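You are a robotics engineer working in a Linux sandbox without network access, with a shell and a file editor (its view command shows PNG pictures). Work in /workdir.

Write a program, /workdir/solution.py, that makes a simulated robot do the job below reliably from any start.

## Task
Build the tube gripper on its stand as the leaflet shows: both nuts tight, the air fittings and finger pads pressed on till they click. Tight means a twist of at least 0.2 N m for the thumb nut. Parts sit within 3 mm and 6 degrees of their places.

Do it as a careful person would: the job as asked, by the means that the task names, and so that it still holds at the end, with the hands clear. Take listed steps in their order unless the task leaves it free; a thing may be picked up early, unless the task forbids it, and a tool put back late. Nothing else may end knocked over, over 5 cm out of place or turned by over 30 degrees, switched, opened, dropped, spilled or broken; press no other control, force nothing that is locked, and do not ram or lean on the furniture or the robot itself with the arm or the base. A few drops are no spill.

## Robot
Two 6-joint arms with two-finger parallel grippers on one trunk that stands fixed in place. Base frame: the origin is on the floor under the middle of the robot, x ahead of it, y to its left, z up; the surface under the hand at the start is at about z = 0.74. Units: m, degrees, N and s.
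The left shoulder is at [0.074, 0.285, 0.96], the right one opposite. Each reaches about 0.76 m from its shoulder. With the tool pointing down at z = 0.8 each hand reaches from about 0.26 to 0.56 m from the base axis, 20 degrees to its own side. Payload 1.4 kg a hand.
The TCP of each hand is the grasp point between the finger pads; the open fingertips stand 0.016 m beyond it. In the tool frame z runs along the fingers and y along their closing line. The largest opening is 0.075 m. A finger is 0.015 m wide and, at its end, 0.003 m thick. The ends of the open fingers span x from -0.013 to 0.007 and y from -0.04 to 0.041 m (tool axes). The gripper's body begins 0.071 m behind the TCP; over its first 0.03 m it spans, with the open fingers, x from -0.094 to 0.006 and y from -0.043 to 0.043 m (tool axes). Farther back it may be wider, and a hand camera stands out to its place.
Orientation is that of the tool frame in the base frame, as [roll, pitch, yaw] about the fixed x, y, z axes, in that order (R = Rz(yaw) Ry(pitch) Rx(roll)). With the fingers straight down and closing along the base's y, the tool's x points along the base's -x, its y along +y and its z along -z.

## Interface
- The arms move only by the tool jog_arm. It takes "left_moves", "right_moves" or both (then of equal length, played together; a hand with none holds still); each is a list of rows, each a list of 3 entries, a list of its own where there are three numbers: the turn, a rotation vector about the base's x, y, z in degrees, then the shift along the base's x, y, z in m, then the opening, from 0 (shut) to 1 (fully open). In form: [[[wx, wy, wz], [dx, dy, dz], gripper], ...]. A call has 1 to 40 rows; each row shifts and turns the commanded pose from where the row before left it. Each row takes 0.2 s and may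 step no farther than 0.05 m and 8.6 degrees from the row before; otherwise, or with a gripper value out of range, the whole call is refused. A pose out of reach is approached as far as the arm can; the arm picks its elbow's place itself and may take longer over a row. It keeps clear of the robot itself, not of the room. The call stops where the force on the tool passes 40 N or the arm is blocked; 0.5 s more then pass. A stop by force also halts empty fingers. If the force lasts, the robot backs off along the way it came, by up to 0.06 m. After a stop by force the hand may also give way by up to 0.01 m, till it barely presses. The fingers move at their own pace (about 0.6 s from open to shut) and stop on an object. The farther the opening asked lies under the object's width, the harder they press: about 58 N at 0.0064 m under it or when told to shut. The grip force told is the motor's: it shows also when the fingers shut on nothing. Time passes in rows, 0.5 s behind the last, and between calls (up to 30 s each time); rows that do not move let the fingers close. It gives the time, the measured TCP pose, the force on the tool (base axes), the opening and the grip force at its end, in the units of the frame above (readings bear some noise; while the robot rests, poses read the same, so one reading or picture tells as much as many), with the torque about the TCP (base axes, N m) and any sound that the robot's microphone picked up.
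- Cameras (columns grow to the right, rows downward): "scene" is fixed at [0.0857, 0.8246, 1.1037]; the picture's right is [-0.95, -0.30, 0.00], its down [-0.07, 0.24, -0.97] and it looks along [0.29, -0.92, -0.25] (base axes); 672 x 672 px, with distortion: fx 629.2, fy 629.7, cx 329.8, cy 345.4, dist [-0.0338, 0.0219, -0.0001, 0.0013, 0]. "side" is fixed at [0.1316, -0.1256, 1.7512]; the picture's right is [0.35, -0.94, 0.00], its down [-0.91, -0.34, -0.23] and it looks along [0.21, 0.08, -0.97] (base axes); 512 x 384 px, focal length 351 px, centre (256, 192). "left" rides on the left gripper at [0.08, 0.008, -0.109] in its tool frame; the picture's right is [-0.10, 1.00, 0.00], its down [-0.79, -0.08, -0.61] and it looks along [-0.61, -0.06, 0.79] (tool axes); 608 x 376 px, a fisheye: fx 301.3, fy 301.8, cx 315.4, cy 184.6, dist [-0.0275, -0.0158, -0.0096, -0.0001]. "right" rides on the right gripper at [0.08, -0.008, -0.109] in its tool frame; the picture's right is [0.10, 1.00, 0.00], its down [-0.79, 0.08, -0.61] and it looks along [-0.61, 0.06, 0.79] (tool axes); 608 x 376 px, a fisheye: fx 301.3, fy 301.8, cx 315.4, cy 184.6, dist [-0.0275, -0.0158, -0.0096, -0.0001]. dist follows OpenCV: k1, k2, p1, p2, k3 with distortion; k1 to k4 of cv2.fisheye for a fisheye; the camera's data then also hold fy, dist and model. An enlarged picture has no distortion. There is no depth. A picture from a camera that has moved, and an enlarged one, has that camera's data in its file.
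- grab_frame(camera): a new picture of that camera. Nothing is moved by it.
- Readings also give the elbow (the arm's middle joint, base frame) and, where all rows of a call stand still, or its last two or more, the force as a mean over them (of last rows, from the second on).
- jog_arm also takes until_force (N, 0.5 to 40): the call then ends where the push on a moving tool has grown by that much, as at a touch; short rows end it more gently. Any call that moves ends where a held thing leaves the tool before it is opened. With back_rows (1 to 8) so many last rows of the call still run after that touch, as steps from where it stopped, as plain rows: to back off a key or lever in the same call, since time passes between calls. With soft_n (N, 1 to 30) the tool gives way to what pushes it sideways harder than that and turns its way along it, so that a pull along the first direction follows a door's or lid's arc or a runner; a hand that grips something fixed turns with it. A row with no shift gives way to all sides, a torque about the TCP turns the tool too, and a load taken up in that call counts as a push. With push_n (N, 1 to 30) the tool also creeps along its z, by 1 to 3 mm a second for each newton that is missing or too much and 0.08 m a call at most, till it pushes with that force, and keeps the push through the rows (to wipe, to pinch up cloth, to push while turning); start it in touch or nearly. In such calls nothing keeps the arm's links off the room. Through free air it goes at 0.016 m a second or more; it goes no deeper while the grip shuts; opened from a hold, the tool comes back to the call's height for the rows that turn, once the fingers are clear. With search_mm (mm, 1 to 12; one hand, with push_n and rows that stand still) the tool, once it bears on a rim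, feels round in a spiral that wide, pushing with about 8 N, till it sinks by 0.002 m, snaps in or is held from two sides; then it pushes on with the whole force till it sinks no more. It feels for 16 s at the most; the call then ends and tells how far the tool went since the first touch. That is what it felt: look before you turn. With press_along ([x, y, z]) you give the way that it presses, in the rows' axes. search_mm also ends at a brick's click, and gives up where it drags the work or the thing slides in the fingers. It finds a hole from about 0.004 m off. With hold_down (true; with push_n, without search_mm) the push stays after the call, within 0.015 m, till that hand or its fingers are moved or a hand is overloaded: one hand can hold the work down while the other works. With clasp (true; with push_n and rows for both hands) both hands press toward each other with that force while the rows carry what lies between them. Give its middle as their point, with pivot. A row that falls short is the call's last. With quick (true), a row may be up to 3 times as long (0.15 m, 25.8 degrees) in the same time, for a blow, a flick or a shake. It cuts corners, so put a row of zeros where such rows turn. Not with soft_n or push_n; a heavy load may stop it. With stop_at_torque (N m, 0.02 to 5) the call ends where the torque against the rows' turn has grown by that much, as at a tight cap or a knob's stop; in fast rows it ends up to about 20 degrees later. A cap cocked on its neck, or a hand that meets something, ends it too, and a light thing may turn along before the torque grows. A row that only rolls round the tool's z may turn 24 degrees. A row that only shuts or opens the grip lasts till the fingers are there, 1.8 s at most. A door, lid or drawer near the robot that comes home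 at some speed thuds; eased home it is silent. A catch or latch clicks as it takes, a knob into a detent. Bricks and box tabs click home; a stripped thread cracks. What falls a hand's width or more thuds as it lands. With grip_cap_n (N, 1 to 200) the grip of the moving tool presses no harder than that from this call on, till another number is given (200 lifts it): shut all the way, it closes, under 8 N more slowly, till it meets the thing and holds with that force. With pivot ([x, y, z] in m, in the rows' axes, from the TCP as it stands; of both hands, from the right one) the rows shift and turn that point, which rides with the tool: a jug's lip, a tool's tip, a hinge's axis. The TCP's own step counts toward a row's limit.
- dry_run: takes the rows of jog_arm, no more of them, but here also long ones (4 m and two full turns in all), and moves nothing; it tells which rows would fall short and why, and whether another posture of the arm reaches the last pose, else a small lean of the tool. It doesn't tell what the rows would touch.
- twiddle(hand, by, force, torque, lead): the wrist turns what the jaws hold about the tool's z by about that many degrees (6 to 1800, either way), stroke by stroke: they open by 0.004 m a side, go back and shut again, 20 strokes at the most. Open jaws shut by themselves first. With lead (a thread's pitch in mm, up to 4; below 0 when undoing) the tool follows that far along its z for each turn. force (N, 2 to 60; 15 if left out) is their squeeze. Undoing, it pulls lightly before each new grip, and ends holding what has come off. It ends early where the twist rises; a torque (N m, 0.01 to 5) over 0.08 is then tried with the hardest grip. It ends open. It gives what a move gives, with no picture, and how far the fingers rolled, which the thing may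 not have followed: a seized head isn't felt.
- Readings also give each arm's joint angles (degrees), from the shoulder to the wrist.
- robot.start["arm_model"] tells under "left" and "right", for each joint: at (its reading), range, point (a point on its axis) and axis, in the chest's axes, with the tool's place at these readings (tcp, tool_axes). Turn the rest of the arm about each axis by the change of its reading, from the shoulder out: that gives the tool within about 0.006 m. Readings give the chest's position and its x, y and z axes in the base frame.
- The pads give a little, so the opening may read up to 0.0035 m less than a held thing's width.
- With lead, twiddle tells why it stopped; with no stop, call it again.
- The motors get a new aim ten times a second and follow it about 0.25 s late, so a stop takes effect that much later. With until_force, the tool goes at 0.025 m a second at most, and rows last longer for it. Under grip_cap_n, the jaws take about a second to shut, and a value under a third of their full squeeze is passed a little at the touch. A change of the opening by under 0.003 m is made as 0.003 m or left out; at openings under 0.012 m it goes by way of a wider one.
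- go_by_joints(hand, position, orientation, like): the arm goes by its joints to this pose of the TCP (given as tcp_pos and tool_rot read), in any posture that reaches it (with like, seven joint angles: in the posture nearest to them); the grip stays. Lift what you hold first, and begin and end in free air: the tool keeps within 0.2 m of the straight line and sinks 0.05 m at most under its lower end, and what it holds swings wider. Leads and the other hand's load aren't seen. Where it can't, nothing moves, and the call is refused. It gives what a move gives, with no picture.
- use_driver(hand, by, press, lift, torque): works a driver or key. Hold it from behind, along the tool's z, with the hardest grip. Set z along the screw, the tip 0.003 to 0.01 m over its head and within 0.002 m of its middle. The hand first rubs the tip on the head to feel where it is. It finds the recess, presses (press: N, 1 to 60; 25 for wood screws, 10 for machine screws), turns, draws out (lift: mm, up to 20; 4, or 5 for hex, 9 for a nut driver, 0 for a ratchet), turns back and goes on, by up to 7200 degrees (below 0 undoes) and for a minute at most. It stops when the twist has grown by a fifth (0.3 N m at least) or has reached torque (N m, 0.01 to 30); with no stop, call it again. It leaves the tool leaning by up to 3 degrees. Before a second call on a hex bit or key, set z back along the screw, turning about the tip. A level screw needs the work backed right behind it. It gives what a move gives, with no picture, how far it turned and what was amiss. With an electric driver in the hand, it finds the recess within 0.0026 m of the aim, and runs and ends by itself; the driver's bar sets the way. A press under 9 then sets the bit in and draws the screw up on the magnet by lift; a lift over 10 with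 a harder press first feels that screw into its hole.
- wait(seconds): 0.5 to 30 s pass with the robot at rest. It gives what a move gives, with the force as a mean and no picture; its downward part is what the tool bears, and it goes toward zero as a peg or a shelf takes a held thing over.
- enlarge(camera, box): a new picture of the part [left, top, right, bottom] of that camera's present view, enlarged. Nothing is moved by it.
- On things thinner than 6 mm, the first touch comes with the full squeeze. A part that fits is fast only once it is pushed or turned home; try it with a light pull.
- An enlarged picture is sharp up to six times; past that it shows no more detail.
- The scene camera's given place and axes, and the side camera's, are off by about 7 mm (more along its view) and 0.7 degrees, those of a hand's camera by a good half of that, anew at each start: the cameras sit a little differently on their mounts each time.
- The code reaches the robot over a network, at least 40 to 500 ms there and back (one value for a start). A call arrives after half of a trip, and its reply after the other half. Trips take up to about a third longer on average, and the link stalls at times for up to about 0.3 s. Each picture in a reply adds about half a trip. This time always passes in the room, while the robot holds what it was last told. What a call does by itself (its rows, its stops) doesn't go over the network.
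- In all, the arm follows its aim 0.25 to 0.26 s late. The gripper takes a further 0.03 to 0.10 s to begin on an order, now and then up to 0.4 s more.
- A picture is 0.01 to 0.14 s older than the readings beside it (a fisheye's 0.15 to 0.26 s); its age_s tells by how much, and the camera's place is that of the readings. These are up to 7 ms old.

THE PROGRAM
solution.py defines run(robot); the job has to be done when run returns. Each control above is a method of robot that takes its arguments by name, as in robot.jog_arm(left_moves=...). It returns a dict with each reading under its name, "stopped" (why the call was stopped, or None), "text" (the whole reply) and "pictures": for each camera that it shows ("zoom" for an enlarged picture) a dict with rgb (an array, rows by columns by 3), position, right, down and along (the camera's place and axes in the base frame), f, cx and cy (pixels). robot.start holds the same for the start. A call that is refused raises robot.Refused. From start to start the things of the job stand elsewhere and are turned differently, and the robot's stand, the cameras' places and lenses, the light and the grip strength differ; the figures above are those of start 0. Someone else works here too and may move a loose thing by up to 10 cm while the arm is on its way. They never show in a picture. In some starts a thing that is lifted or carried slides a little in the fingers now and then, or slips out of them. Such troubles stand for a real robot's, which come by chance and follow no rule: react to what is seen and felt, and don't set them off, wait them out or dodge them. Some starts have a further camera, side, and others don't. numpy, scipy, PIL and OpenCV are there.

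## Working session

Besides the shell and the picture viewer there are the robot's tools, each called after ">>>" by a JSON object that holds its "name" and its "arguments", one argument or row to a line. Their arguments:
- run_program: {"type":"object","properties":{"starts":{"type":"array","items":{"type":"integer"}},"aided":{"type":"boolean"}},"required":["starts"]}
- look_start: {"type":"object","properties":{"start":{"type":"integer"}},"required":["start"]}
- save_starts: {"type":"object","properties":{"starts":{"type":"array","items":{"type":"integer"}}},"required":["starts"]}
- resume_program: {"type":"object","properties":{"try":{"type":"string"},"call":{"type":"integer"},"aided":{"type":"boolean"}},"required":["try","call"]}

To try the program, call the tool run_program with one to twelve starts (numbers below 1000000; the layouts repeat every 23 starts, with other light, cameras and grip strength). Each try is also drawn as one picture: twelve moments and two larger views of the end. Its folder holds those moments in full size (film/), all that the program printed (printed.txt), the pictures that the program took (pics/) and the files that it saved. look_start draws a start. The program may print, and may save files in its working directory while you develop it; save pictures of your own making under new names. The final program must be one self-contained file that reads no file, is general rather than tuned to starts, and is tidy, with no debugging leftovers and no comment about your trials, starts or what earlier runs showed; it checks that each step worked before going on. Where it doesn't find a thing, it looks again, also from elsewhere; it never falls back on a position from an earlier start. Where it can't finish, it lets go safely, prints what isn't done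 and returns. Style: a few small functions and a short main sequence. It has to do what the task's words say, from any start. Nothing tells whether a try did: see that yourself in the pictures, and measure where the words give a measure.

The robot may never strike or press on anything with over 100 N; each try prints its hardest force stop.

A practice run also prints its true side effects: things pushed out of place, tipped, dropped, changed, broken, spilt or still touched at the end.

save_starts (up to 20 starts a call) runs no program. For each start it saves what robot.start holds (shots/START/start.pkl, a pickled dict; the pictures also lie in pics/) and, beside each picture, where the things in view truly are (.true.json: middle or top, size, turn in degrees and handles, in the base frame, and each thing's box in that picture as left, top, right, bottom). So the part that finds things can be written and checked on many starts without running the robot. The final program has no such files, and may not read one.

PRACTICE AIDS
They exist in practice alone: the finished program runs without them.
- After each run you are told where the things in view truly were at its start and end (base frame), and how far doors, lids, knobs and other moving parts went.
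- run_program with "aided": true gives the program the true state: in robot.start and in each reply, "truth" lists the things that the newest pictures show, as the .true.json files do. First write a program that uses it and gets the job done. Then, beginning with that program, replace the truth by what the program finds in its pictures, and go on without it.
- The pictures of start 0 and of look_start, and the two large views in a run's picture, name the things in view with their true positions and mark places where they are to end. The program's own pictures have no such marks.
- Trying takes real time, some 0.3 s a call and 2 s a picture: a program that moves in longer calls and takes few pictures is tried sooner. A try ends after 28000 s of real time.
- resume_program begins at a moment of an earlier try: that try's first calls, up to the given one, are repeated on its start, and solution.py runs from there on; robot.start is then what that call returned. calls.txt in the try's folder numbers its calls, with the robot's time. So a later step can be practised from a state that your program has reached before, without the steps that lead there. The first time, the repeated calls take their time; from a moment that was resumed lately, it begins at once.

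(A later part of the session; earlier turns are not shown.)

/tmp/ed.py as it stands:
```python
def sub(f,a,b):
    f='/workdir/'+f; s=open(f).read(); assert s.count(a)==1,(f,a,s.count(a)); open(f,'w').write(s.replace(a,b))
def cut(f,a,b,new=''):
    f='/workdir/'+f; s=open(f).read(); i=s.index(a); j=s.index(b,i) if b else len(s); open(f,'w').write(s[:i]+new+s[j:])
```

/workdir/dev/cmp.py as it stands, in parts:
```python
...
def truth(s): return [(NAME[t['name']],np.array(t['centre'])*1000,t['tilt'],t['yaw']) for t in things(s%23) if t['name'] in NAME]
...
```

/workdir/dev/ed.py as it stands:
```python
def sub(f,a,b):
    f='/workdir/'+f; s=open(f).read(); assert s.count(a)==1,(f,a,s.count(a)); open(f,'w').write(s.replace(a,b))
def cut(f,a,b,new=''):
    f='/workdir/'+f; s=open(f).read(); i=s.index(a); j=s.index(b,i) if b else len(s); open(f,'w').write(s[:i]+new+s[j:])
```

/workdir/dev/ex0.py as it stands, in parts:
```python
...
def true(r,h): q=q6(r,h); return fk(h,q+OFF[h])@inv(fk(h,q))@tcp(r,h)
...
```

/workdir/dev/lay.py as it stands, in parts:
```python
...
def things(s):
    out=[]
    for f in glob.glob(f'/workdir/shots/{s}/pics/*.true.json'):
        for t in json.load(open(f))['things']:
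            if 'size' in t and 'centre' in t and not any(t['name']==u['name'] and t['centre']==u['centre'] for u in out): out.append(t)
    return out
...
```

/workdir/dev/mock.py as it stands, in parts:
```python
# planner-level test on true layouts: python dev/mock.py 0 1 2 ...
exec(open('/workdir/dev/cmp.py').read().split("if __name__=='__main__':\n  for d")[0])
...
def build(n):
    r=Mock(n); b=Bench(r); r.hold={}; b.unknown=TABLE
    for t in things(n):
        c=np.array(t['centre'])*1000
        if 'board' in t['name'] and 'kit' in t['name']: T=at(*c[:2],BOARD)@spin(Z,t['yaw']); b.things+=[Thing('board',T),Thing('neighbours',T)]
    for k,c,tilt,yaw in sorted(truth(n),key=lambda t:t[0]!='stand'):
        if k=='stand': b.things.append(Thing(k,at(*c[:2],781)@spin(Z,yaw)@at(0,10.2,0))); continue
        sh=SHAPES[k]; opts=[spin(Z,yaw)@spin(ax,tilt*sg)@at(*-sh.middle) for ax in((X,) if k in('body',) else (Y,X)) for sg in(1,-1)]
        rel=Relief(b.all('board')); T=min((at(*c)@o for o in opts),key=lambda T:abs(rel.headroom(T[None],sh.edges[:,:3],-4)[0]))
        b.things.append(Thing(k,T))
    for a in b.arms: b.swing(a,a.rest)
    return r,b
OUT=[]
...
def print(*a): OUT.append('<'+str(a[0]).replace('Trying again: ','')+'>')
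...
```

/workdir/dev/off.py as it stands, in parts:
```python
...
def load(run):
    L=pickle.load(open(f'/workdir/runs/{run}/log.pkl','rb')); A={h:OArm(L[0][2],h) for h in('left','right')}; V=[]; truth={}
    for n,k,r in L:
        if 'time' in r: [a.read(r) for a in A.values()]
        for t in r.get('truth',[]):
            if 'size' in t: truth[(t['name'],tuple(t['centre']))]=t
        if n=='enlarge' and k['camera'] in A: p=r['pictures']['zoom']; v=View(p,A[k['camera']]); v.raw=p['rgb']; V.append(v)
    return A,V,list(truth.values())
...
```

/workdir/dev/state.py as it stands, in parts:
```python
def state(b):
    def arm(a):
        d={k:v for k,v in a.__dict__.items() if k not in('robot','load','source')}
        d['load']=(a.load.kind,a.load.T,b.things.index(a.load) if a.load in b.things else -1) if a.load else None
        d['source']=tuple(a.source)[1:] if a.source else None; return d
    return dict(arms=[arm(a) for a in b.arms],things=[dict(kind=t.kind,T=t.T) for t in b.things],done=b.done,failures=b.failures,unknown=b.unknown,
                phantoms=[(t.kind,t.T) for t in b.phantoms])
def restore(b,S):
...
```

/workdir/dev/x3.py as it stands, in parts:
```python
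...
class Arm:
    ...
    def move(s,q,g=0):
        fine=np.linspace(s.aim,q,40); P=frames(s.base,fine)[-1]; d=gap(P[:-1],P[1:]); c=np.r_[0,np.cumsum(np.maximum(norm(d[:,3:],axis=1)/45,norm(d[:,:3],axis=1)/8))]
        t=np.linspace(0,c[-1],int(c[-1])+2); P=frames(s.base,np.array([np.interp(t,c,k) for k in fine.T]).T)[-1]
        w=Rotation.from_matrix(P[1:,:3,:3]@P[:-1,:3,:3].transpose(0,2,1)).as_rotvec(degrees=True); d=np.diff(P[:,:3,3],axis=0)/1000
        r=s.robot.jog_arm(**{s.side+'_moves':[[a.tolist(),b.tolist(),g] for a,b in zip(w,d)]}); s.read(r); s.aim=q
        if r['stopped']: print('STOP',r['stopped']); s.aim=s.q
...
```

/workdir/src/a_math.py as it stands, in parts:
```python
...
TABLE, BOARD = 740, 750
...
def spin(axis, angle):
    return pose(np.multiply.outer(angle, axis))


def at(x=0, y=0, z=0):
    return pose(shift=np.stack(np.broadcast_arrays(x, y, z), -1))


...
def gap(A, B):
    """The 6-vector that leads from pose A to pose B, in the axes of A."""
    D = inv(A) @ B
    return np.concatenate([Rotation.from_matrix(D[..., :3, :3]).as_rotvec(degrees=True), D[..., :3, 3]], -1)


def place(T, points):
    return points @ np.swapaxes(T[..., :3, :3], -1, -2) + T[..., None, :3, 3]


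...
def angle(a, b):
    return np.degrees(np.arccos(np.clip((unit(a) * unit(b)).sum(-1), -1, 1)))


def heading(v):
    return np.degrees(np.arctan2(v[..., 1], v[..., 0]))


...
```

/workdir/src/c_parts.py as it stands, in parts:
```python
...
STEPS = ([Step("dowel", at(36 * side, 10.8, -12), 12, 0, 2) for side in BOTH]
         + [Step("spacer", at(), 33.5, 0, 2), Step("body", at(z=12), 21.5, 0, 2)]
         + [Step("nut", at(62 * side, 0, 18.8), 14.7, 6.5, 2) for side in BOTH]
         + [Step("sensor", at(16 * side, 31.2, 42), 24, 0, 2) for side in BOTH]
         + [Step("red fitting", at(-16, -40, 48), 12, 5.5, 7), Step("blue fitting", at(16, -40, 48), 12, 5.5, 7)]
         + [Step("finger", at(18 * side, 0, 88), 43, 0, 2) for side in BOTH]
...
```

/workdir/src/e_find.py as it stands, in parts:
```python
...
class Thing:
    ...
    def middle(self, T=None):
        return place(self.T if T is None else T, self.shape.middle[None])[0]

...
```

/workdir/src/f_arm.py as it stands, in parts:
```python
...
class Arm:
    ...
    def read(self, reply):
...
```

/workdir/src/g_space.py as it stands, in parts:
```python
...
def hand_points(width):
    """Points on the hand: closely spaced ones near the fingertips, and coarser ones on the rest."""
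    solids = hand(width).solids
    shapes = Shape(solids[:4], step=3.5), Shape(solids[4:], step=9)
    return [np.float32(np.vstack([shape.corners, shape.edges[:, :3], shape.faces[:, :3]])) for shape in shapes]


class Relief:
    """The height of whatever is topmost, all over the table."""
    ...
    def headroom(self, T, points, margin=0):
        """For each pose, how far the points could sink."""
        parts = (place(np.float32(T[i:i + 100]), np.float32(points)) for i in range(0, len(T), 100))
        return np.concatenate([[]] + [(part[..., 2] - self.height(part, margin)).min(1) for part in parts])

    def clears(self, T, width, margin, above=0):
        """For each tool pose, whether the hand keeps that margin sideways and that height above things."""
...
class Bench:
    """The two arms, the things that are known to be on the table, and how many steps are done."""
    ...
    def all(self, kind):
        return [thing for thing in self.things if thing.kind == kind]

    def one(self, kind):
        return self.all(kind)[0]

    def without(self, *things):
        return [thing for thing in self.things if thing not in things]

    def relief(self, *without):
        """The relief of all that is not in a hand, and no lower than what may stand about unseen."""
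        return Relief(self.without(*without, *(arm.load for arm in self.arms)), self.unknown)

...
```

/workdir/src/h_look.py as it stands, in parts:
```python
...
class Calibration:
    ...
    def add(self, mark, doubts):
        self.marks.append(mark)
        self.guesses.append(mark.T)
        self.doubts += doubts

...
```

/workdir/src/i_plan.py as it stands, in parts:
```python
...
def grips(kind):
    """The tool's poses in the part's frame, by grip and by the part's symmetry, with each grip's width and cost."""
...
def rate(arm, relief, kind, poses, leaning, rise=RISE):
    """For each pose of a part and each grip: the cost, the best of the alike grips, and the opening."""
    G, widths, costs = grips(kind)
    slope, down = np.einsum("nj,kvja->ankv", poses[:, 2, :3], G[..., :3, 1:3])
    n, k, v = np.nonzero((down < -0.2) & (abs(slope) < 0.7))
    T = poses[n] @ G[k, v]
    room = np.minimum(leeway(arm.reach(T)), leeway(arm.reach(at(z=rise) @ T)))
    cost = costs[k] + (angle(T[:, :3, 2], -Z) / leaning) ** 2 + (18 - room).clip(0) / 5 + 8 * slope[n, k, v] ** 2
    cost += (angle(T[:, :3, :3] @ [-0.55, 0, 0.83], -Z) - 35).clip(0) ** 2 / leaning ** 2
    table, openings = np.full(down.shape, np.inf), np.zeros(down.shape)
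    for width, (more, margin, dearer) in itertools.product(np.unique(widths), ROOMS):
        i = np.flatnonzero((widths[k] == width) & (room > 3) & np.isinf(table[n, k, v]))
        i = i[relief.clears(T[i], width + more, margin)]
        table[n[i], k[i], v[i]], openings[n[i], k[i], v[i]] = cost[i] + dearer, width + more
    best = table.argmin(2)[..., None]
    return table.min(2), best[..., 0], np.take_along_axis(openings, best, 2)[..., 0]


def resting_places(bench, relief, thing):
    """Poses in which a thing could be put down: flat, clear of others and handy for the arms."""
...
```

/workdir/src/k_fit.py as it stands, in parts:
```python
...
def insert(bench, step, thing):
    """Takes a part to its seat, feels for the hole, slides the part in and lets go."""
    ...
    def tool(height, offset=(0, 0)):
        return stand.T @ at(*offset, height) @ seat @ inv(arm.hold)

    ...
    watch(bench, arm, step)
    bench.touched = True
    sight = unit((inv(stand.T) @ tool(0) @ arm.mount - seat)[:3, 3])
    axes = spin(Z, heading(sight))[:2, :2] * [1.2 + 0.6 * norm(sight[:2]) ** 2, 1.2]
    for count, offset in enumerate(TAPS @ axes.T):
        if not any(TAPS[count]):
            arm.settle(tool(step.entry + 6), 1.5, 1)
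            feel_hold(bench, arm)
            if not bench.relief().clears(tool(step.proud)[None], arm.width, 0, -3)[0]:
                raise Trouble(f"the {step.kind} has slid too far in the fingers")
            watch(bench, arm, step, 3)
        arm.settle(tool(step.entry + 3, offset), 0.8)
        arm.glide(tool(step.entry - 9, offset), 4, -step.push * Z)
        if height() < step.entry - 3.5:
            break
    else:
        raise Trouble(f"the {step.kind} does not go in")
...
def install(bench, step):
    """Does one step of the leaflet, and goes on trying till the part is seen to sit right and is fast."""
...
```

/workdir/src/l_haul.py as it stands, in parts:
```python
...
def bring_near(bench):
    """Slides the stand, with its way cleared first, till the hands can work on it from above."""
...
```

```bash
cd /workdir; sed -n 1,30p dev/cmp.py | cut -c1-260; ls shots; python - <<'E'
import json,glob
for n in (0,1,17):
    names={}
    for f in glob.glob(f'/workdir/shots/{n}/pics/*.true.json')+glob.glob(f'/workdir/shots/{n}/*.true.json'):
        j=json.load(open(f))
        for t in (j if isinstance(j,list) else j.get('things',[])):
            names[t['name']]=t
    print(n,len(names))
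    if n in(0,17):
        for k,t in names.items(): print('  ',k,{a:b for a,b in t.items() if a not in('name','box')})
E
```

```text
exec(open('/workdir/dev/p1.py').read().split("if __name__")[0])
sys.path.insert(0,'/workdir/dev'); from lay import things; import glob,re
NAME={'gripper stand':'stand','dowel pin':'dowel','spacer plate':'spacer','gripper body':'body','thumb nut':'nut','jaw sensor':'sensor','red air fitting':'red fitting','blue air fitting':'blue fitting','gripper finger':'finger','finger pad':'pad'}
def truth(s): return [(NAME[t['name']],np.array(t['centre'])*1000,t['tilt'],t['yaw']) for t in things(s%23) if t['name'] in NAME]
def lastck(run): return max(glob.glob(f'/workdir/runs/{run}/ck/*.pkl'),key=lambda f:int(f.split('/')[-1][:-4]))
def compare(b,s):
    tr=truth(s); st=[t for t in tr if t[0]=='stand'][0]; S=b.one('stand').T
    M=at(*st[1][:2],781)@spin(Z,st[3])@at(0,10.2,0)@inv(S); out=[]
    for k,c,tilt,yaw in tr:
        d=[(norm(place(M,t.middle()[None])[0]-c),t) for t in b.all(k)]
        if not d: out.append(f'MISSING {k} {c}'); continue
        e,t=min(d,key=lambda x:x[0]); tl=angle(t.T[:3,2],Z)
        if k in('dowel','finger','spacer'): tl=min(tl,180-tl); tilt=min(tilt,180-tilt)
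        if e>8 or abs(tl-tilt)>8: out.append(f'{k} {c} off {e:.0f} tilt {tl:.0f}/{tilt}')
    return out
if __name__=='__main__':
  for d in sorted(glob.glob(f'/workdir/runs/{sys.argv[1]}_*'),key=lambda d:int(d.split('start')[1])):
    run=d.split('/')[-1]; s=int(run.split('start')[1]); f=lastck(run); b=restore(Bench(FR()),pickle.load(open(f,'rb'))); txt=open(d+'/log.txt').read()
    print(s,txt.strip().split('\n')[-1][:40],'refuted',re.findall(r'inspect (\w+)[ a-z]* False',txt),compare(b,s) if b.all('stand') else '')
0
1
10
11
12
13
14
15
16
17
18
19
2
3
4
5
6
7
8
9
0 11
   gripper stand {'centre': [0.416, 0.0, 0.782], 'size': [0.19, 0.12, 0.065], 'yaw': -89.0, 'tilt': 0, 'foot_top_z': [0.75, 0.815]}
   spacer plate {'centre': [0.238, 0.156, 0.756], 'size': [0.152, 0.044, 0.012], 'yaw': -87.0, 'tilt': 0, 'foot_top_z': [0.75, 0.762]}
   gripper body {'centre': [0.406, 0.265, 0.81], 'size': [0.152, 0.094, 0.12], 'yaw': -9.0, 'tilt': 0, 'foot_top_z': [0.75, 0.87]}
   dowel pin {'centre': [0.472, -0.125, 0.766], 'size': [0.008, 0.008, 0.032], 'yaw': -111.0, 'tilt': 0, 'foot_top_z': [0.75, 0.782]}
   jaw sensor {'centre': [0.428, -0.18, 0.772], 'size': [0.01, 0.008, 0.044], 'yaw': -89.0, 'tilt': 0, 'foot_top_z': [0.75, 0.794]}
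   gripper finger {'centre': [0.246, -0.181, 0.767], 'size': [0.016, 0.02, 0.034], 'yaw': 126.0, 'tilt': 0, 'foot_top_z': [0.75, 0.784]}
   thumb nut {'centre': [0.552, -0.259, 0.758], 'size': [0.026, 0.026, 0.016], 'yaw': 7.0, 'tilt': 0, 'foot_top_z': [0.75, 0.766]}
   red air fitting {'centre': [0.518, 0.017, 0.757], 'size': [0.015, 0.015, 0.038], 'yaw': -127.0, 'tilt': 91, 'foot_top_z': [0.749, 0.765]}
   finger pad {'centre': [0.268, -0.01, 0.758], 'size': [0.016, 0.02, 0.02], 'yaw': 122.0, 'tilt': 90, 'foot_top_z': [0.75, 0.766]}
   blue air fitting {'centre': [0.508, -0.107, 0.757], 'size': [0.015, 0.015, 0.038], 'yaw': -63.0, 'tilt': 91, 'foot_top_z': [0.749, 0.765]}
   beige kit board {'centre': [0.391, 0.0, 0.752], 'size': [0.6, 0.32, 0.025], 'yaw': -89.0, 'tilt': 0, 'foot_top_z': [0.74, 0.765]}
1 11
17 11
   gripper stand {'centre': [0.453, 0.23, 0.782], 'size': [0.19, 0.12, 0.065], 'yaw': -92.0, 'tilt': 0, 'foot_top_z': [0.75, 0.815]}
   spacer plate {'centre': [0.367, 0.409, 0.763], 'size': [0.152, 0.044, 0.012], 'yaw': 24.0, 'tilt': 7, 'foot_top_z': [0.75, 0.775]}
   gripper body {'centre': [0.666, 0.362, 0.793], 'size': [0.152, 0.094, 0.12], 'yaw': 101.0, 'tilt': 44, 'foot_top_z': [0.717, 0.869]}
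   dowel pin {'centre': [0.351, 0.087, 0.766], 'size': [0.008, 0.008, 0.032], 'yaw': 53.0, 'tilt': 0, 'foot_top_z': [0.75, 0.782]}
   jaw sensor {'centre': [0.456, 0.049, 0.772], 'size': [0.01, 0.008, 0.044], 'yaw': -92.0, 'tilt': 0, 'foot_top_z': [0.75, 0.794]}
   gripper finger {'centre': [0.366, -0.058, 0.767], 'size': [0.016, 0.02, 0.034], 'yaw': 105.0, 'tilt': 0, 'foot_top_z': [0.75, 0.784]}
   thumb nut {'centre': [0.27, 0.087, 0.758], 'size': [0.026, 0.026, 0.016], 'yaw': 5.0, 'tilt': 0, 'foot_top_z': [0.75, 0.766]}
   red air fitting {'centre': [0.333, 0.169, 0.757], 'size': [0.015, 0.015, 0.038], 'yaw': -59.0, 'tilt': 91, 'foot_top_z': [0.748, 0.767]}
   finger pad {'centre': [0.322, 0.133, 0.758], 'size': [0.016, 0.02, 0.02], 'yaw': 108.0, 'tilt': 90, 'foot_top_z': [0.75, 0.766]}
   blue air fitting {'centre': [0.406, 0.053, 0.757], 'size': [0.015, 0.015, 0.038], 'yaw': 36.0, 'tilt': 91, 'foot_top_z': [0.748, 0.767]}
   beige kit board {'centre': [0.428, 0.231, 0.752], 'size': [0.6, 0.32, 0.025], 'yaw': -92.0, 'tilt': 0, 'foot_top_z': [0.74, 0.765]}
```

```bash
cd /workdir; cat dev/lay.py | head -20; python - <<'E'
import sys; sys.path.insert(0,'/workdir/dev')
from lay import things
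for n in range(20):
    ts=things(n); 
    st=[t for t in ts if t['name']=='gripper stand'][0]; bd=[t for t in ts if 'board' in t['name']]
    import collections
    c=collections.Counter(t['name'] for t in ts)
    print(n,st['centre'][:2],st['yaw'],[(b['centre'][:2],b['yaw']) for b in bd],len(ts),[(k,v) for k,v in c.items() if v<2 and k in('dowel pin','thumb nut','jaw sensor','gripper finger','finger pad')])
E
```

```text
import json,glob,numpy as np,cv2,sys
def things(s):
    out=[]
    for f in glob.glob(f'/workdir/shots/{s}/pics/*.true.json'):
        for t in json.load(open(f))['things']:
            if 'size' in t and 'centre' in t and not any(t['name']==u['name'] and t['centre']==u['centre'] for u in out): out.append(t)
    return out
COL={'stand':(90,90,90),'spacer':(200,80,0),'body':(160,160,160),'dowel':(255,0,255),'sensor':(0,200,200),'finger pad':(0,120,255),'gripper finger':(0,0,0),'nut':(0,150,150),'red':(0,0,255),'blue':(255,0,0),'board':(120,170,200)}
if __name__=='__main__':
  S=470; tiles=[]
  for s in range(20):
    im=np.full((300,470,3),255,np.uint8); P=lambda x,y:(int(275-y*S),int(385-x*S))
    for y in(.3,-.3): cv2.circle(im,P(.06,y),int(.5*S),(200,255,200),1)
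    for t in sorted(things(s),key=lambda t:-t['size'][0]):
        c=[v for k,v in COL.items() if k in t['name']]; c=c[0] if c else (0,255,0)
        a=np.radians(t['yaw']); R=np.array([[np.cos(a),-np.sin(a)],[np.sin(a),np.cos(a)]])
        pts=np.array([P(*(R@(np.array(t['size'][:2])*k/2)+t['centre'][:2])) for k in([-1,-1],[1,-1],[1,1],[-1,1])])
        cv2.polylines(im,[pts],True,c,1 if t['size'][0]>.05 else 2)
        if t['name'] in('gripper stand','gripper body'): cv2.line(im,tuple(pts[0]),tuple(pts[1]),(0,200,255),3)
        if t['tilt']>3: cv2.putText(im,str(t['tilt']),(pts[:,0].max()+2,pts[:,1].max()),0,.3,c)
0 [0.416, 0.0] -89.0 [([0.391, 0.0], -89.0)] 16 []
1 [0.574, 0.289] -180.0 [] 15 []
2 [0.346, 0.262] 3.0 [([0.387, 0.218], -89.0)] 16 []
3 [0.527, 0.102] 9.0 [([0.45, 0.111], -92.0)] 16 []
4 [0.554, 0.028] -178.0 [] 16 []
5 [0.555, 0.206] -91.0 [] 15 []
6 [0.591, 0.133] 161.0 [] 15 []
7 [0.36, 0.061] 166.0 [([0.43, 0.06], -89.0)] 16 []
8 [0.477, 0.103] -92.0 [] 15 []
9 [0.539, 0.215] 164.0 [([0.414, 0.15], -93.0)] 16 []
10 [0.468, 0.197] -92.0 [] 15 []
11 [0.507, 0.14] -91.0 [] 15 []
12 [0.433, 0.181] -87.0 [] 15 []
13 [0.497, 0.021] -90.0 [] 16 []
14 [0.462, 0.067] -89.0 [] 15 []
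15 [0.589, 0.075] -98.0 [([0.505, 0.078], -90.0)] 16 []
16 [0.422, 0.115] -93.0 [([0.397, 0.116], -93.0)] 16 []
17 [0.453, 0.23] -92.0 [([0.428, 0.231], -92.0)] 16 []
18 [0.564, -0.002] -12.0 [([0.436, 0.036], -90.0)] 16 []
19 [0.525, 0.105] -89.0 [([0.5, 0.105], -89.0)] 16 []
```

```bash
cd /workdir; python - <<'E'
exec(open('/workdir/dev/ed.py').read())
sub('dev/mock.py',"    for k,c,tilt,yaw in sorted(truth(n)","""    if not b.all('board'):
        ss=[t for t in truth(n) if t[0]=='sensor' and t[2]<3 and abs(t[1][2]-772)<2]; s=min(ss,key=lambda t:t[1][1])
        T=at(*s[1][:2],BOARD)@spin(Z,s[3])@at(-180,-35); b.things+=[Thing('board',T),Thing('neighbours',T)]
    for k,c,tilt,yaw in sorted(truth(n)""")
E
python - <<'E'
exec(open('/workdir/dev/cmp.py').read().split("if __name__=='__main__':\n  for d")[0])
for n in range(20):
    print(n,[(t[1].round().tolist(),t[2],t[3]) for t in truth(n) if t[0]=='sensor'])
E
nproc
```

```text
0 [([427.0, -135.0, 772.0], 0, -89.0), ([428.0, -180.0, 772.0], 0, -89.0)]
1 [([530.0, 65.0, 772.0], 0, -90.0), ([530.0, 20.0, 772.0], 0, -90.0)]
2 [([425.0, 84.0, 772.0], 0, -89.0), ([426.0, 39.0, 772.0], 0, -89.0)]
3 [([480.0, -25.0, 772.0], 0, -92.0), ([478.0, -70.0, 772.0], 0, -92.0)]
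4 [([495.0, -103.0, 772.0], 0, -90.0), ([495.0, -148.0, 772.0], 0, -90.0)]
5 [([562.0, 71.0, 772.0], 0, -91.0), ([561.0, 26.0, 772.0], 0, -91.0)]
6 [([485.0, -19.0, 772.0], 0, -87.0), ([487.0, -64.0, 772.0], 0, -87.0)]
7 [([467.0, -74.0, 772.0], 0, -89.0), ([468.0, -119.0, 772.0], 0, -89.0)]
8 [([482.0, -32.0, 772.0], 0, -92.0), ([481.0, -77.0, 772.0], 0, -92.0)]
9 [([442.0, 14.0, 772.0], 0, -93.0), ([439.0, -31.0, 772.0], 0, -93.0)]
10 [([473.0, 61.0, 772.0], 0, -92.0), ([472.0, 16.0, 772.0], 0, -92.0)]
11 [([515.0, 5.0, 772.0], 0, -91.0), ([515.0, -40.0, 772.0], 0, -91.0)]
12 [([450.0, 46.0, 772.0], 0, -87.0), ([452.0, 1.0, 772.0], 0, -87.0)]
13 [([506.0, -114.0, 772.0], 0, -90.0), ([505.0, -159.0, 772.0], 0, -90.0)]
14 [([474.0, -68.0, 772.0], 0, -89.0), ([475.0, -113.0, 772.0], 0, -89.0)]
15 [([540.0, -57.0, 772.0], 0, -90.0), ([540.0, -102.0, 772.0], 0, -90.0)]
16 [([425.0, -20.0, 772.0], 0, -93.0), ([423.0, -65.0, 772.0], 0, -93.0)]
17 [([458.0, 94.0, 772.0], 0, -92.0), ([456.0, 49.0, 772.0], 0, -92.0)]
18 [([471.0, -99.0, 772.0], 0, -90.0), ([470.0, -144.0, 772.0], 0, -90.0)]
19 [([537.0, -29.0, 772.0], 0, -89.0), ([538.0, -74.0, 772.0], 0, -89.0)]
2
```

```bash
cd /workdir; cat > /tmp/dbg1.py <<'E'
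exec(open('/workdir/dev/mock.py').read().split("if __name__=='__main__':\n  for n")[0])
_rec=recover
def recover(b,t=None):
    if t and 'slid' in str(t):
        a=[a for a in b.arms if a.load][0]; step=STEPS[b.done]; S=b.one('stand').T
        T=a.tool(a.q); h=(inv(S@step.seat)@T@a.hold); 
        T=at(z=step.proud-(a.load.middle(h)-a.load.shape.middle)[2])@T
        rel=b.relief(); 
        for w in (a.width,a.width+1,a.source.width+6):
            tips,rest=hand_points(round(w)); builtins.print(step.kind,'w',w,rel.headroom(T[None],tips,0),rel.headroom(T[None],rest,4),gap(a.hold,inv(a.source.grip)).round(1))
        raise SystemExit
    _rec(b,t)
for n in map(int,sys.argv[1:]):
    try:
        r,b=build(n); bring_near(b)
        for step in STEPS: install(b,step)
    except (SystemExit,Trouble) as e: builtins.print(n,e,OUT[-3:])
E
(python /tmp/dbg1.py 3 6 > /tmp/o1 2>&1 &); python /tmp/dbg1.py 4 18 2>&1 | cut -c1-200; sleep 5; cut -c1-200 /tmp/o1
```

```text
4 the finger could not be fitted ['<no grip gets the finger to its place>', '<no grip gets the finger to its place>', '<no grip gets the finger to its place>']
pad w 19.0 [-12.29] [7.76] [-0.  0. -0. -0. -0. -0.]
pad w 20.0 [-12.29] [7.76] [-0.  0. -0. -0. -0. -0.]
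pad w 26 [52.89] [66.7] [-0.  0. -0. -0. -0. -0.]
18  ['r15/15>', 'r30/60', 'l45/45']
pad w 19.0 [-12.27] [7.78] [ 0. -0. -0. -0.  0. -0.]
pad w 20.0 [-12.27] [7.78] [ 0. -0. -0. -0.  0. -0.]
pad w 26 [52.91] [66.72] [ 0. -0. -0. -0.  0. -0.]
3  ['l45/45', 'r30/30>', 'l45/45']
```

```bash
cd /workdir; python - <<'E'
exec(open('/workdir/dev/ed.py').read())
sub('src/i_plan.py',"        i = i[relief.clears(T[i], width + more, margin)]\n","        i = i[relief.clears(T[i], width + more, margin)]\n        i = i[relief.clears(T[i], width - 1, 0)]\n")
sub('src/k_fit.py',"clears(tool(step.proud)[None], arm.width, 0, -3)","clears(tool(step.proud)[None], move.release, 0, -3)")
E
cat build.sh; sed -n 1,12p dev/p1.py | cut -c1-200
(python dev/mock.py 1 2 3 4 5 6 8 10 11 > /tmp/o1 2>&1 &); python dev/mock.py 12 13 14 15 16 17 18 19 2>&1 | cut -c1-620 ; sleep 20; cut -c1-620 /tmp/o1
```

```text
#!/bin/bash
cd /workdir; cat src/*.py "$@" > solution.py; python -c "compile(open('solution.py').read(),'s','exec')"
import sys,time; src=''.join(open(f'/workdir/src/{f}').read() for f in sorted(__import__('os').listdir('/workdir/src')) if f.endswith('.py')); exec(compile(src,'lib','exec'))
np.set_printoptions(suppress=True,precision=2,linewidth=190)
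import pickle
class FR:
    def __init__(s,n=0): s.start=pickle.load(open(f'/workdir/shots/{n}/start.pkl','rb'))
exec(open('/workdir/dev/state.py').read())
def loadview(run,i,b=None):
    d=pickle.load(open(f'/workdir/runs/{run}/v/{i}.pkl','rb')); b=b or restore(Bench(FR()),d['state']); a=[a for a in b.arms if a.side==d['side']][0]; a.q,a.width=d['q'],d['width']
    raw=cv2.imread(f'/workdir/runs/{run}/v/{i}.png')[:,:,::-1]; v=View({**d['pic'],'rgb':raw},a); v.raw=np.ascontiguousarray(raw); v.id=i; v.d=d; return v,b
if __name__=='__main__':
    v,b=loadview('016_start0',40); stand=b.one('stand'); print([len(p) for p in hand_points(30)])
    for k,rel in(('spacer',at()),('body',at(z=12)),('red fitting',at(-16,-40,48)),('pad',at(18,0,122)),('nut',at(62,0,19))):
12 648s cpu20 awk0.0 awk0.0 |dow l0/0 |dow l30/30 |spa l0/0 |bod l15/15 |nut l30/30 [l84° lean20] |nut l0/0 [l99° lean10] |sen l15/15 |sen l15/15 |red l31/60 |blu l31/60 |fin l15/15 |fin l15/15 |pad l0/0> l30/60 |pad r45/45> l15/15
13 623s cpu45 awk7.9 r0/0 l15/15 l15/15 HAULl(150,140) awk0.1 |dow r30/30 |dow r15/15 |spa r15/15 |bod l52/60> l15/15 |nut r45/0> l45/45 [l84° lean0] |nut r15/15 [l69° lean10] |sen r15/15> l15/15 |sen r0/0> l15/15 |red <no grip gets the red fitting to its place> FAIL the red fitting could not be fitted
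14 106s cpu14 awk1.7 awk1.7 |dow l0/0 |dow r15/15 |spa l18/15 |bod <no grip gets the body to its place> FAIL the body could not be fitted
15 60s cpu20 awk26.1 <no grip gets the body to its place> awk26.1 |dow l30/30 |dow l45/45 |spa <no grip gets the spacer to its place> FAIL the spacer could not be fitted
16 102s cpu14 awk0.0 awk0.0 |dow l0/0 |dow r30/30 |spa l0/0 |bod <no grip gets the body to its place> FAIL the body could not be fitted
17 36s cpu19 awk0.0 awk0.0 |dow <no grip gets the dowel to its place> l15/15 |dow FAIL the dowel could not be fitted
18 692s cpu19 awk25.4 l15/0 HAULl(130,190) awk1.2 |dow l45/45 |dow l15/15 |spa l11/0 |bod l30/30> l15/15 |nut l0/0 [l81° lean0] |nut l0/0 [l87° lean0] |sen l30/30 |sen l45/45 |red l30/60 |blu l31/60 |fin r30/30 |fin l15/15 |pad r15/15> r30/60 |pad l45/45> l15/15
19 747s cpu68 awk6.2 l0/0 l0/0 l0/0 HAULl(160,120) awk0.1 |dow r45/45 |dow l0/0 |spa l15/15 |bod l24/15 |nut l45/45 [l87° lean0] |nut l0/0 [l69° lean10] |sen r30/30> l15/15 |sen r30/30> l15/15 |red l31/60 |blu l1/0> l30/60 |fin l30/30 |fin l45/45 |pad <no grip gets the pad to its place> r15/15> l45/45 |pad <no grip gets the pad to its place> FAIL the pad could not be fitted
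1 652s cpu43 awk8.0 HAULl(150,40) HAULl(200,80) awk0.0 |dow l0/0 |dow l0/0 |spa l8/0 |bod l45/45 |nut l0/0 [l87° lean0] |nut l15/15 [l120° lean50] |sen l15/15 |sen l30/30> l0/0 |red r1/0> l30/60 |blu l31/60 |fin l15/15 |fin l0/0 |pad r45/45> l15/15 |pad <no grip gets the pad to its place> FAIL the pad could not be fitted
2 607s cpu43 awk0.0 awk0.0 |dow l0/0 |dow l15/15 |spa l10/0 |bod l15/15 |nut l15/15 [l21° lean10] |nut l0/0 [l132° lean20] |sen l0/0 |sen l0/0 |red l14/15> l30/60 |blu l19/30> l30/60 |fin l0/0 |fin l0/0 |pad <no grip gets the pad to its place> l15/15> r45/45> l15/15 |pad <no grip gets the pad to its place> FAIL the pad could not be fitted
3 764s cpu24 awk5.6 HAULl(130,140) awk0.0 |dow r30/30 |dow l0/0 |spa l12/0 |bod l30/30> l15/15 |nut r38/60 [l90° lean10] |nut l3/60 [l87° lean0] |sen l30/30 |sen l30/30 |red r5/15> l30/60 |blu r1/0> l45/45 |fin l30/30 |fin l30/30 |pad l0/0> l45/45 |pad r30/30> r30/60
4 625s cpu28 awk20.9 r0/0 l0/0 HAULl(150,190) awk0.0 |dow l0/0 |dow l0/0 |spa l9/0 |bod l30/30> l15/15 |nut l21/30 [l84° lean10] |nut r30/30 [l81° lean0] |sen l45/45> l15/15 |sen r45/45 |red l31/60 |blu r31/60 |fin <no grip gets the finger to its place> l15/15 |fin FAIL the finger could not be fitted
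5 95s cpu13 awk6.1 l0/0 l0/0 HAULl(160,140) awk0.0 |dow l45/45 |dow l0/0 |spa <no grip gets the spacer to its place> FAIL the spacer could not be fitted
6 801s cpu33 awk17.9 l15/15 l0/0 l0/0 HAULl(130,190) awk0.0 |dow l0/0 |dow l0/0 |spa l0/0 |bod l15/15 |nut l0/0 [l87° lean0] |nut l0/0 [l66° lean20] |sen l15/15 |sen r15/15> l15/15 |red l31/60 |blu r31/30> l30/60 |fin l45/45 |fin r15/15> l45/45 |pad l0/0> l45/45 |pad r45/45> l45/45
8 699s cpu26 awk1.5 awk1.5 |dow r45/45 |dow l30/30 |spa l15/15 |bod l15/15> l15/15 |nut l0/0 [l63° lean10] |nut r36/30 [l48° lean10] |sen r15/15> l30/30 |sen r15/15> l15/15 |red l16/75 |blu l31/60 |fin l30/30 |fin l15/15 |pad l30/60 |pad l15/15
```

```bash
cd /workdir; cat > /tmp/dbg2.py <<'E'
exec(open('/workdir/dev/mock.py').read().split("if __name__=='__main__':\n  for n")[0])
_p2=plan; seen=set()
def plan(b,t,goals,rise,leaning=30):
    try: return _p2(b,t,goals,rise,leaning)
    except Trouble:
        if id(t) in seen: raise
        seen.add(id(t)); rel=b.relief(t); em=Relief([]); 
        pickle.dump((state(b),b.things.index(t),goals,rise),open(f'/tmp/ng_{N}_{t.kind[:3]}.pkl','wb'))
        builtins.print(N,t.kind,t.middle().round(),'tilt',angle(t.T[:3,2],Z).round(),'hd',heading(t.T[:3,2]).round(),'board',place(inv(b.one('board').T),t.middle()[None])[0].round(),
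          'here',[int(np.isfinite(rate(a,rel,t.kind,t.T[None],50)[0]).sum()) for a in b.arms],'reach',[int(np.isfinite(rate(a,em,t.kind,t.T[None],50)[0]).sum()) for a in b.arms],
          'there',[int(np.isfinite(rate(a,rel,t.kind,np.array(goals),leaning,rise)[0]).sum()) for a in b.arms],'stages',len(resting_places(b,rel,t)),
          'near',[(o.kind,int(norm((o.middle()-t.middle())[:2]))) for o in b.without(t) if norm((o.middle()-t.middle())[:2])<o.shape.radius+45 and o.kind not in('board','neighbours','robot')],flush=True)
        raise
for N in map(int,sys.argv[1:]):
    try:
        r,b=build(N); bring_near(b)
        for step in STEPS: install(b,step)
    except (SystemExit,Trouble) as e: pass
E
(python /tmp/dbg2.py 13 14 15 16 17 5 > /tmp/o1 2>&1 &); python /tmp/dbg2.py 19 1 2 4 2>&1 | cut -c1-260; sleep 5; cut -c1-260 /tmp/o1; cat /tmp/o1 | wc -l
```

```text
19 pad [490. 115. 789.] tilt 90.0 hd 60.0 board [-10. -10.  39.] here [0, 0] reach [94, 12] there [56, 12] stages 180 near [('stand', 34)]
1 pad [672. 157. 750.] tilt 90.0 hd -59.0 board [ 43. 177.   0.] here [0, 0] reach [9, 0] there [63, 4] stages 144 near []
2 pad [500. -92. 750.] tilt 180.0 hd 91.0 board [312. 108.   0.] here [0, 1] reach [6, 27] there [47, 8] stages 180 near []
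4 finger [ 514. -295.  748.] tilt 90.0 hd -72.0 board [327.  54.  -2.] here [0, 0] reach [0, 48] there [72, 57] stages 90 near []
13 red fitting [651.  17. 747.] tilt 91.0 hd -18.0 board [  4. 181.  -3.] here [0, 0] reach [3, 0] there [88, 64] stages 65 near []
14 body [652. 199. 798.] tilt 51.0 hd -6.0 board [-129.  217.   48.] here [12, 0] reach [12, 0] there [20, 14] stages 45 near []
15 body [612. 251. 810.] tilt 0.0 hd 0.0 board [-173.  107.   60.] here [0, 0] reach [0, 0] there [436, 62] stages 5 near []
15 spacer [422. 338. 763.] tilt 19.0 hd -76.0 board [-260.  -83.   13.] here [21, 0] reach [92, 0] there [0, 0] stages 14 near []
16 body [614.  32. 798.] tilt 51.0 hd -4.0 board [ 73. 221.  48.] here [6, 4] reach [8, 6] there [25, 12] stages 32 near []
17 dowel [595.  10. 744.] tilt 90.0 hd -62.0 board [215. 175.  -6.] here [0, 0] reach [3, 1] there [75, 4] stages 28 near []
5 spacer [450. 450. 763.] tilt 7.0 hd 36.0 board [-242.  -83.   13.] here [74, 0] reach [96, 0] there [100, 12] stages 6 near []

11 425s cpu96 awk2.5 awk2.5 |dow l30/30 |dow l45/45 |spa l10/0 |bod l67/60 |nut l45/45 [l60° lean10] |nut l15/15 [l48° lean10] |sen l30/30> l30/30 |sen r60/60 |red <no grip gets the red fitting to its place> FAIL the red fitting could not be fitted
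9
```

```bash
cd /workdir; python /tmp/dbg2.py 11 | cut -c1-250; cat > /tmp/dbg3.py <<'E'
exec(open('/workdir/dev/mock.py').read().split("if __name__=='__main__':\n  for n")[0])
for f in sys.argv[1:]:
    st,i,goals,rs=pickle.load(open(f'/tmp/ng_{f}.pkl','rb')); b=restore(Bench(FR()),st); t=b.things[i]; rel=b.relief(t); G,W,C=grips(t.kind)
    builtins.print(f,len(G))
    for name,yaws,leans,dz in(('plain',[0],[0],0),('up2',[0],[0],2),('lean5',[0],[-5,0,5],0),('lean5up2',[0],[-5,0,5],2),('yaw12',[-12,0,12],[-5,0,5],0),('yaw24',[-24,-12,0,12,24],[-5,0,5],0),('yaw24up2',[-24,-12,0,12,24],[-5,0,5],2)):
        m=t.middle(); P=np.array([at(*m+dz*Z)@spin(Z,y)@spin(Y,l)@at(*-m)@t.T for y in yaws for l in leans])
        r=[rate(a,rel,t.kind,P,50) for a in b.arms]
        builtins.print('   ',name,[int(np.isfinite(x[0]).sum()) for x in r],'best %.1f'%min(x[0].min() for x in r),end=';')
    builtins.print()
E
python /tmp/dbg3.py 1_pad 2_pad 4_fin 13_red 17_dow 11_red
```

```text
11 red fitting [619.  89. 757.] tilt 91.0 hd 18.0 board [ 49. 137.   7.] here [0, 0] reach [40, 10] there [87, 24] stages 52 near [('stand', 123)]
1_pad 384
    plain [0, 0] best inf;    up2 [2, 0] best 10.7;    lean5 [1, 0] best 10.4;    lean5up2 [5, 0] best 6.4;    yaw12 [9, 0] best 8.4;    yaw24 [29, 0] best 4.6;    yaw24up2 [39, 0] best 4.6;
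2_pad 384
    plain [0, 1] best 7.6;    up2 [1, 1] best 3.7;    lean5 [0, 3] best 6.6;    lean5up2 [2, 3] best 3.7;    yaw12 [0, 3] best 6.6;    yaw24 [0, 3] best 6.6;    yaw24up2 [2, 3] best 3.7;
4_fin 384
    plain [0, 0] best inf;    up2 [0, 0] best inf;    lean5 [0, 0] best inf;    lean5up2 [0, 0] best inf;    yaw12 [0, 6] best 12.1;    yaw24 [0, 12] best 11.8;    yaw24up2 [0, 22] best 9.1;
13_red 296
    plain [0, 0] best inf;    up2 [0, 0] best inf;    lean5 [0, 0] best inf;    lean5up2 [0, 1] best 15.0;    yaw12 [0, 0] best inf;    yaw24 [3, 2] best 6.3;    yaw24up2 [11, 11] best 4.8;
17_dow 296
    plain [0, 0] best inf;    up2 [0, 0] best inf;    lean5 [0, 0] best inf;    lean5up2 [4, 0] best 6.2;    yaw12 [2, 0] best 10.4;    yaw24 [3, 1] best 10.1;    yaw24up2 [26, 6] best 4.5;
11_red 296
    plain [0, 0] best inf;    up2 [0, 0] best inf;    lean5 [0, 0] best inf;    lean5up2 [0, 0] best inf;    yaw12 [4, 0] best 6.7;    yaw24 [4, 0] best 6.7;    yaw24up2 [7, 0] best 5.6;
```

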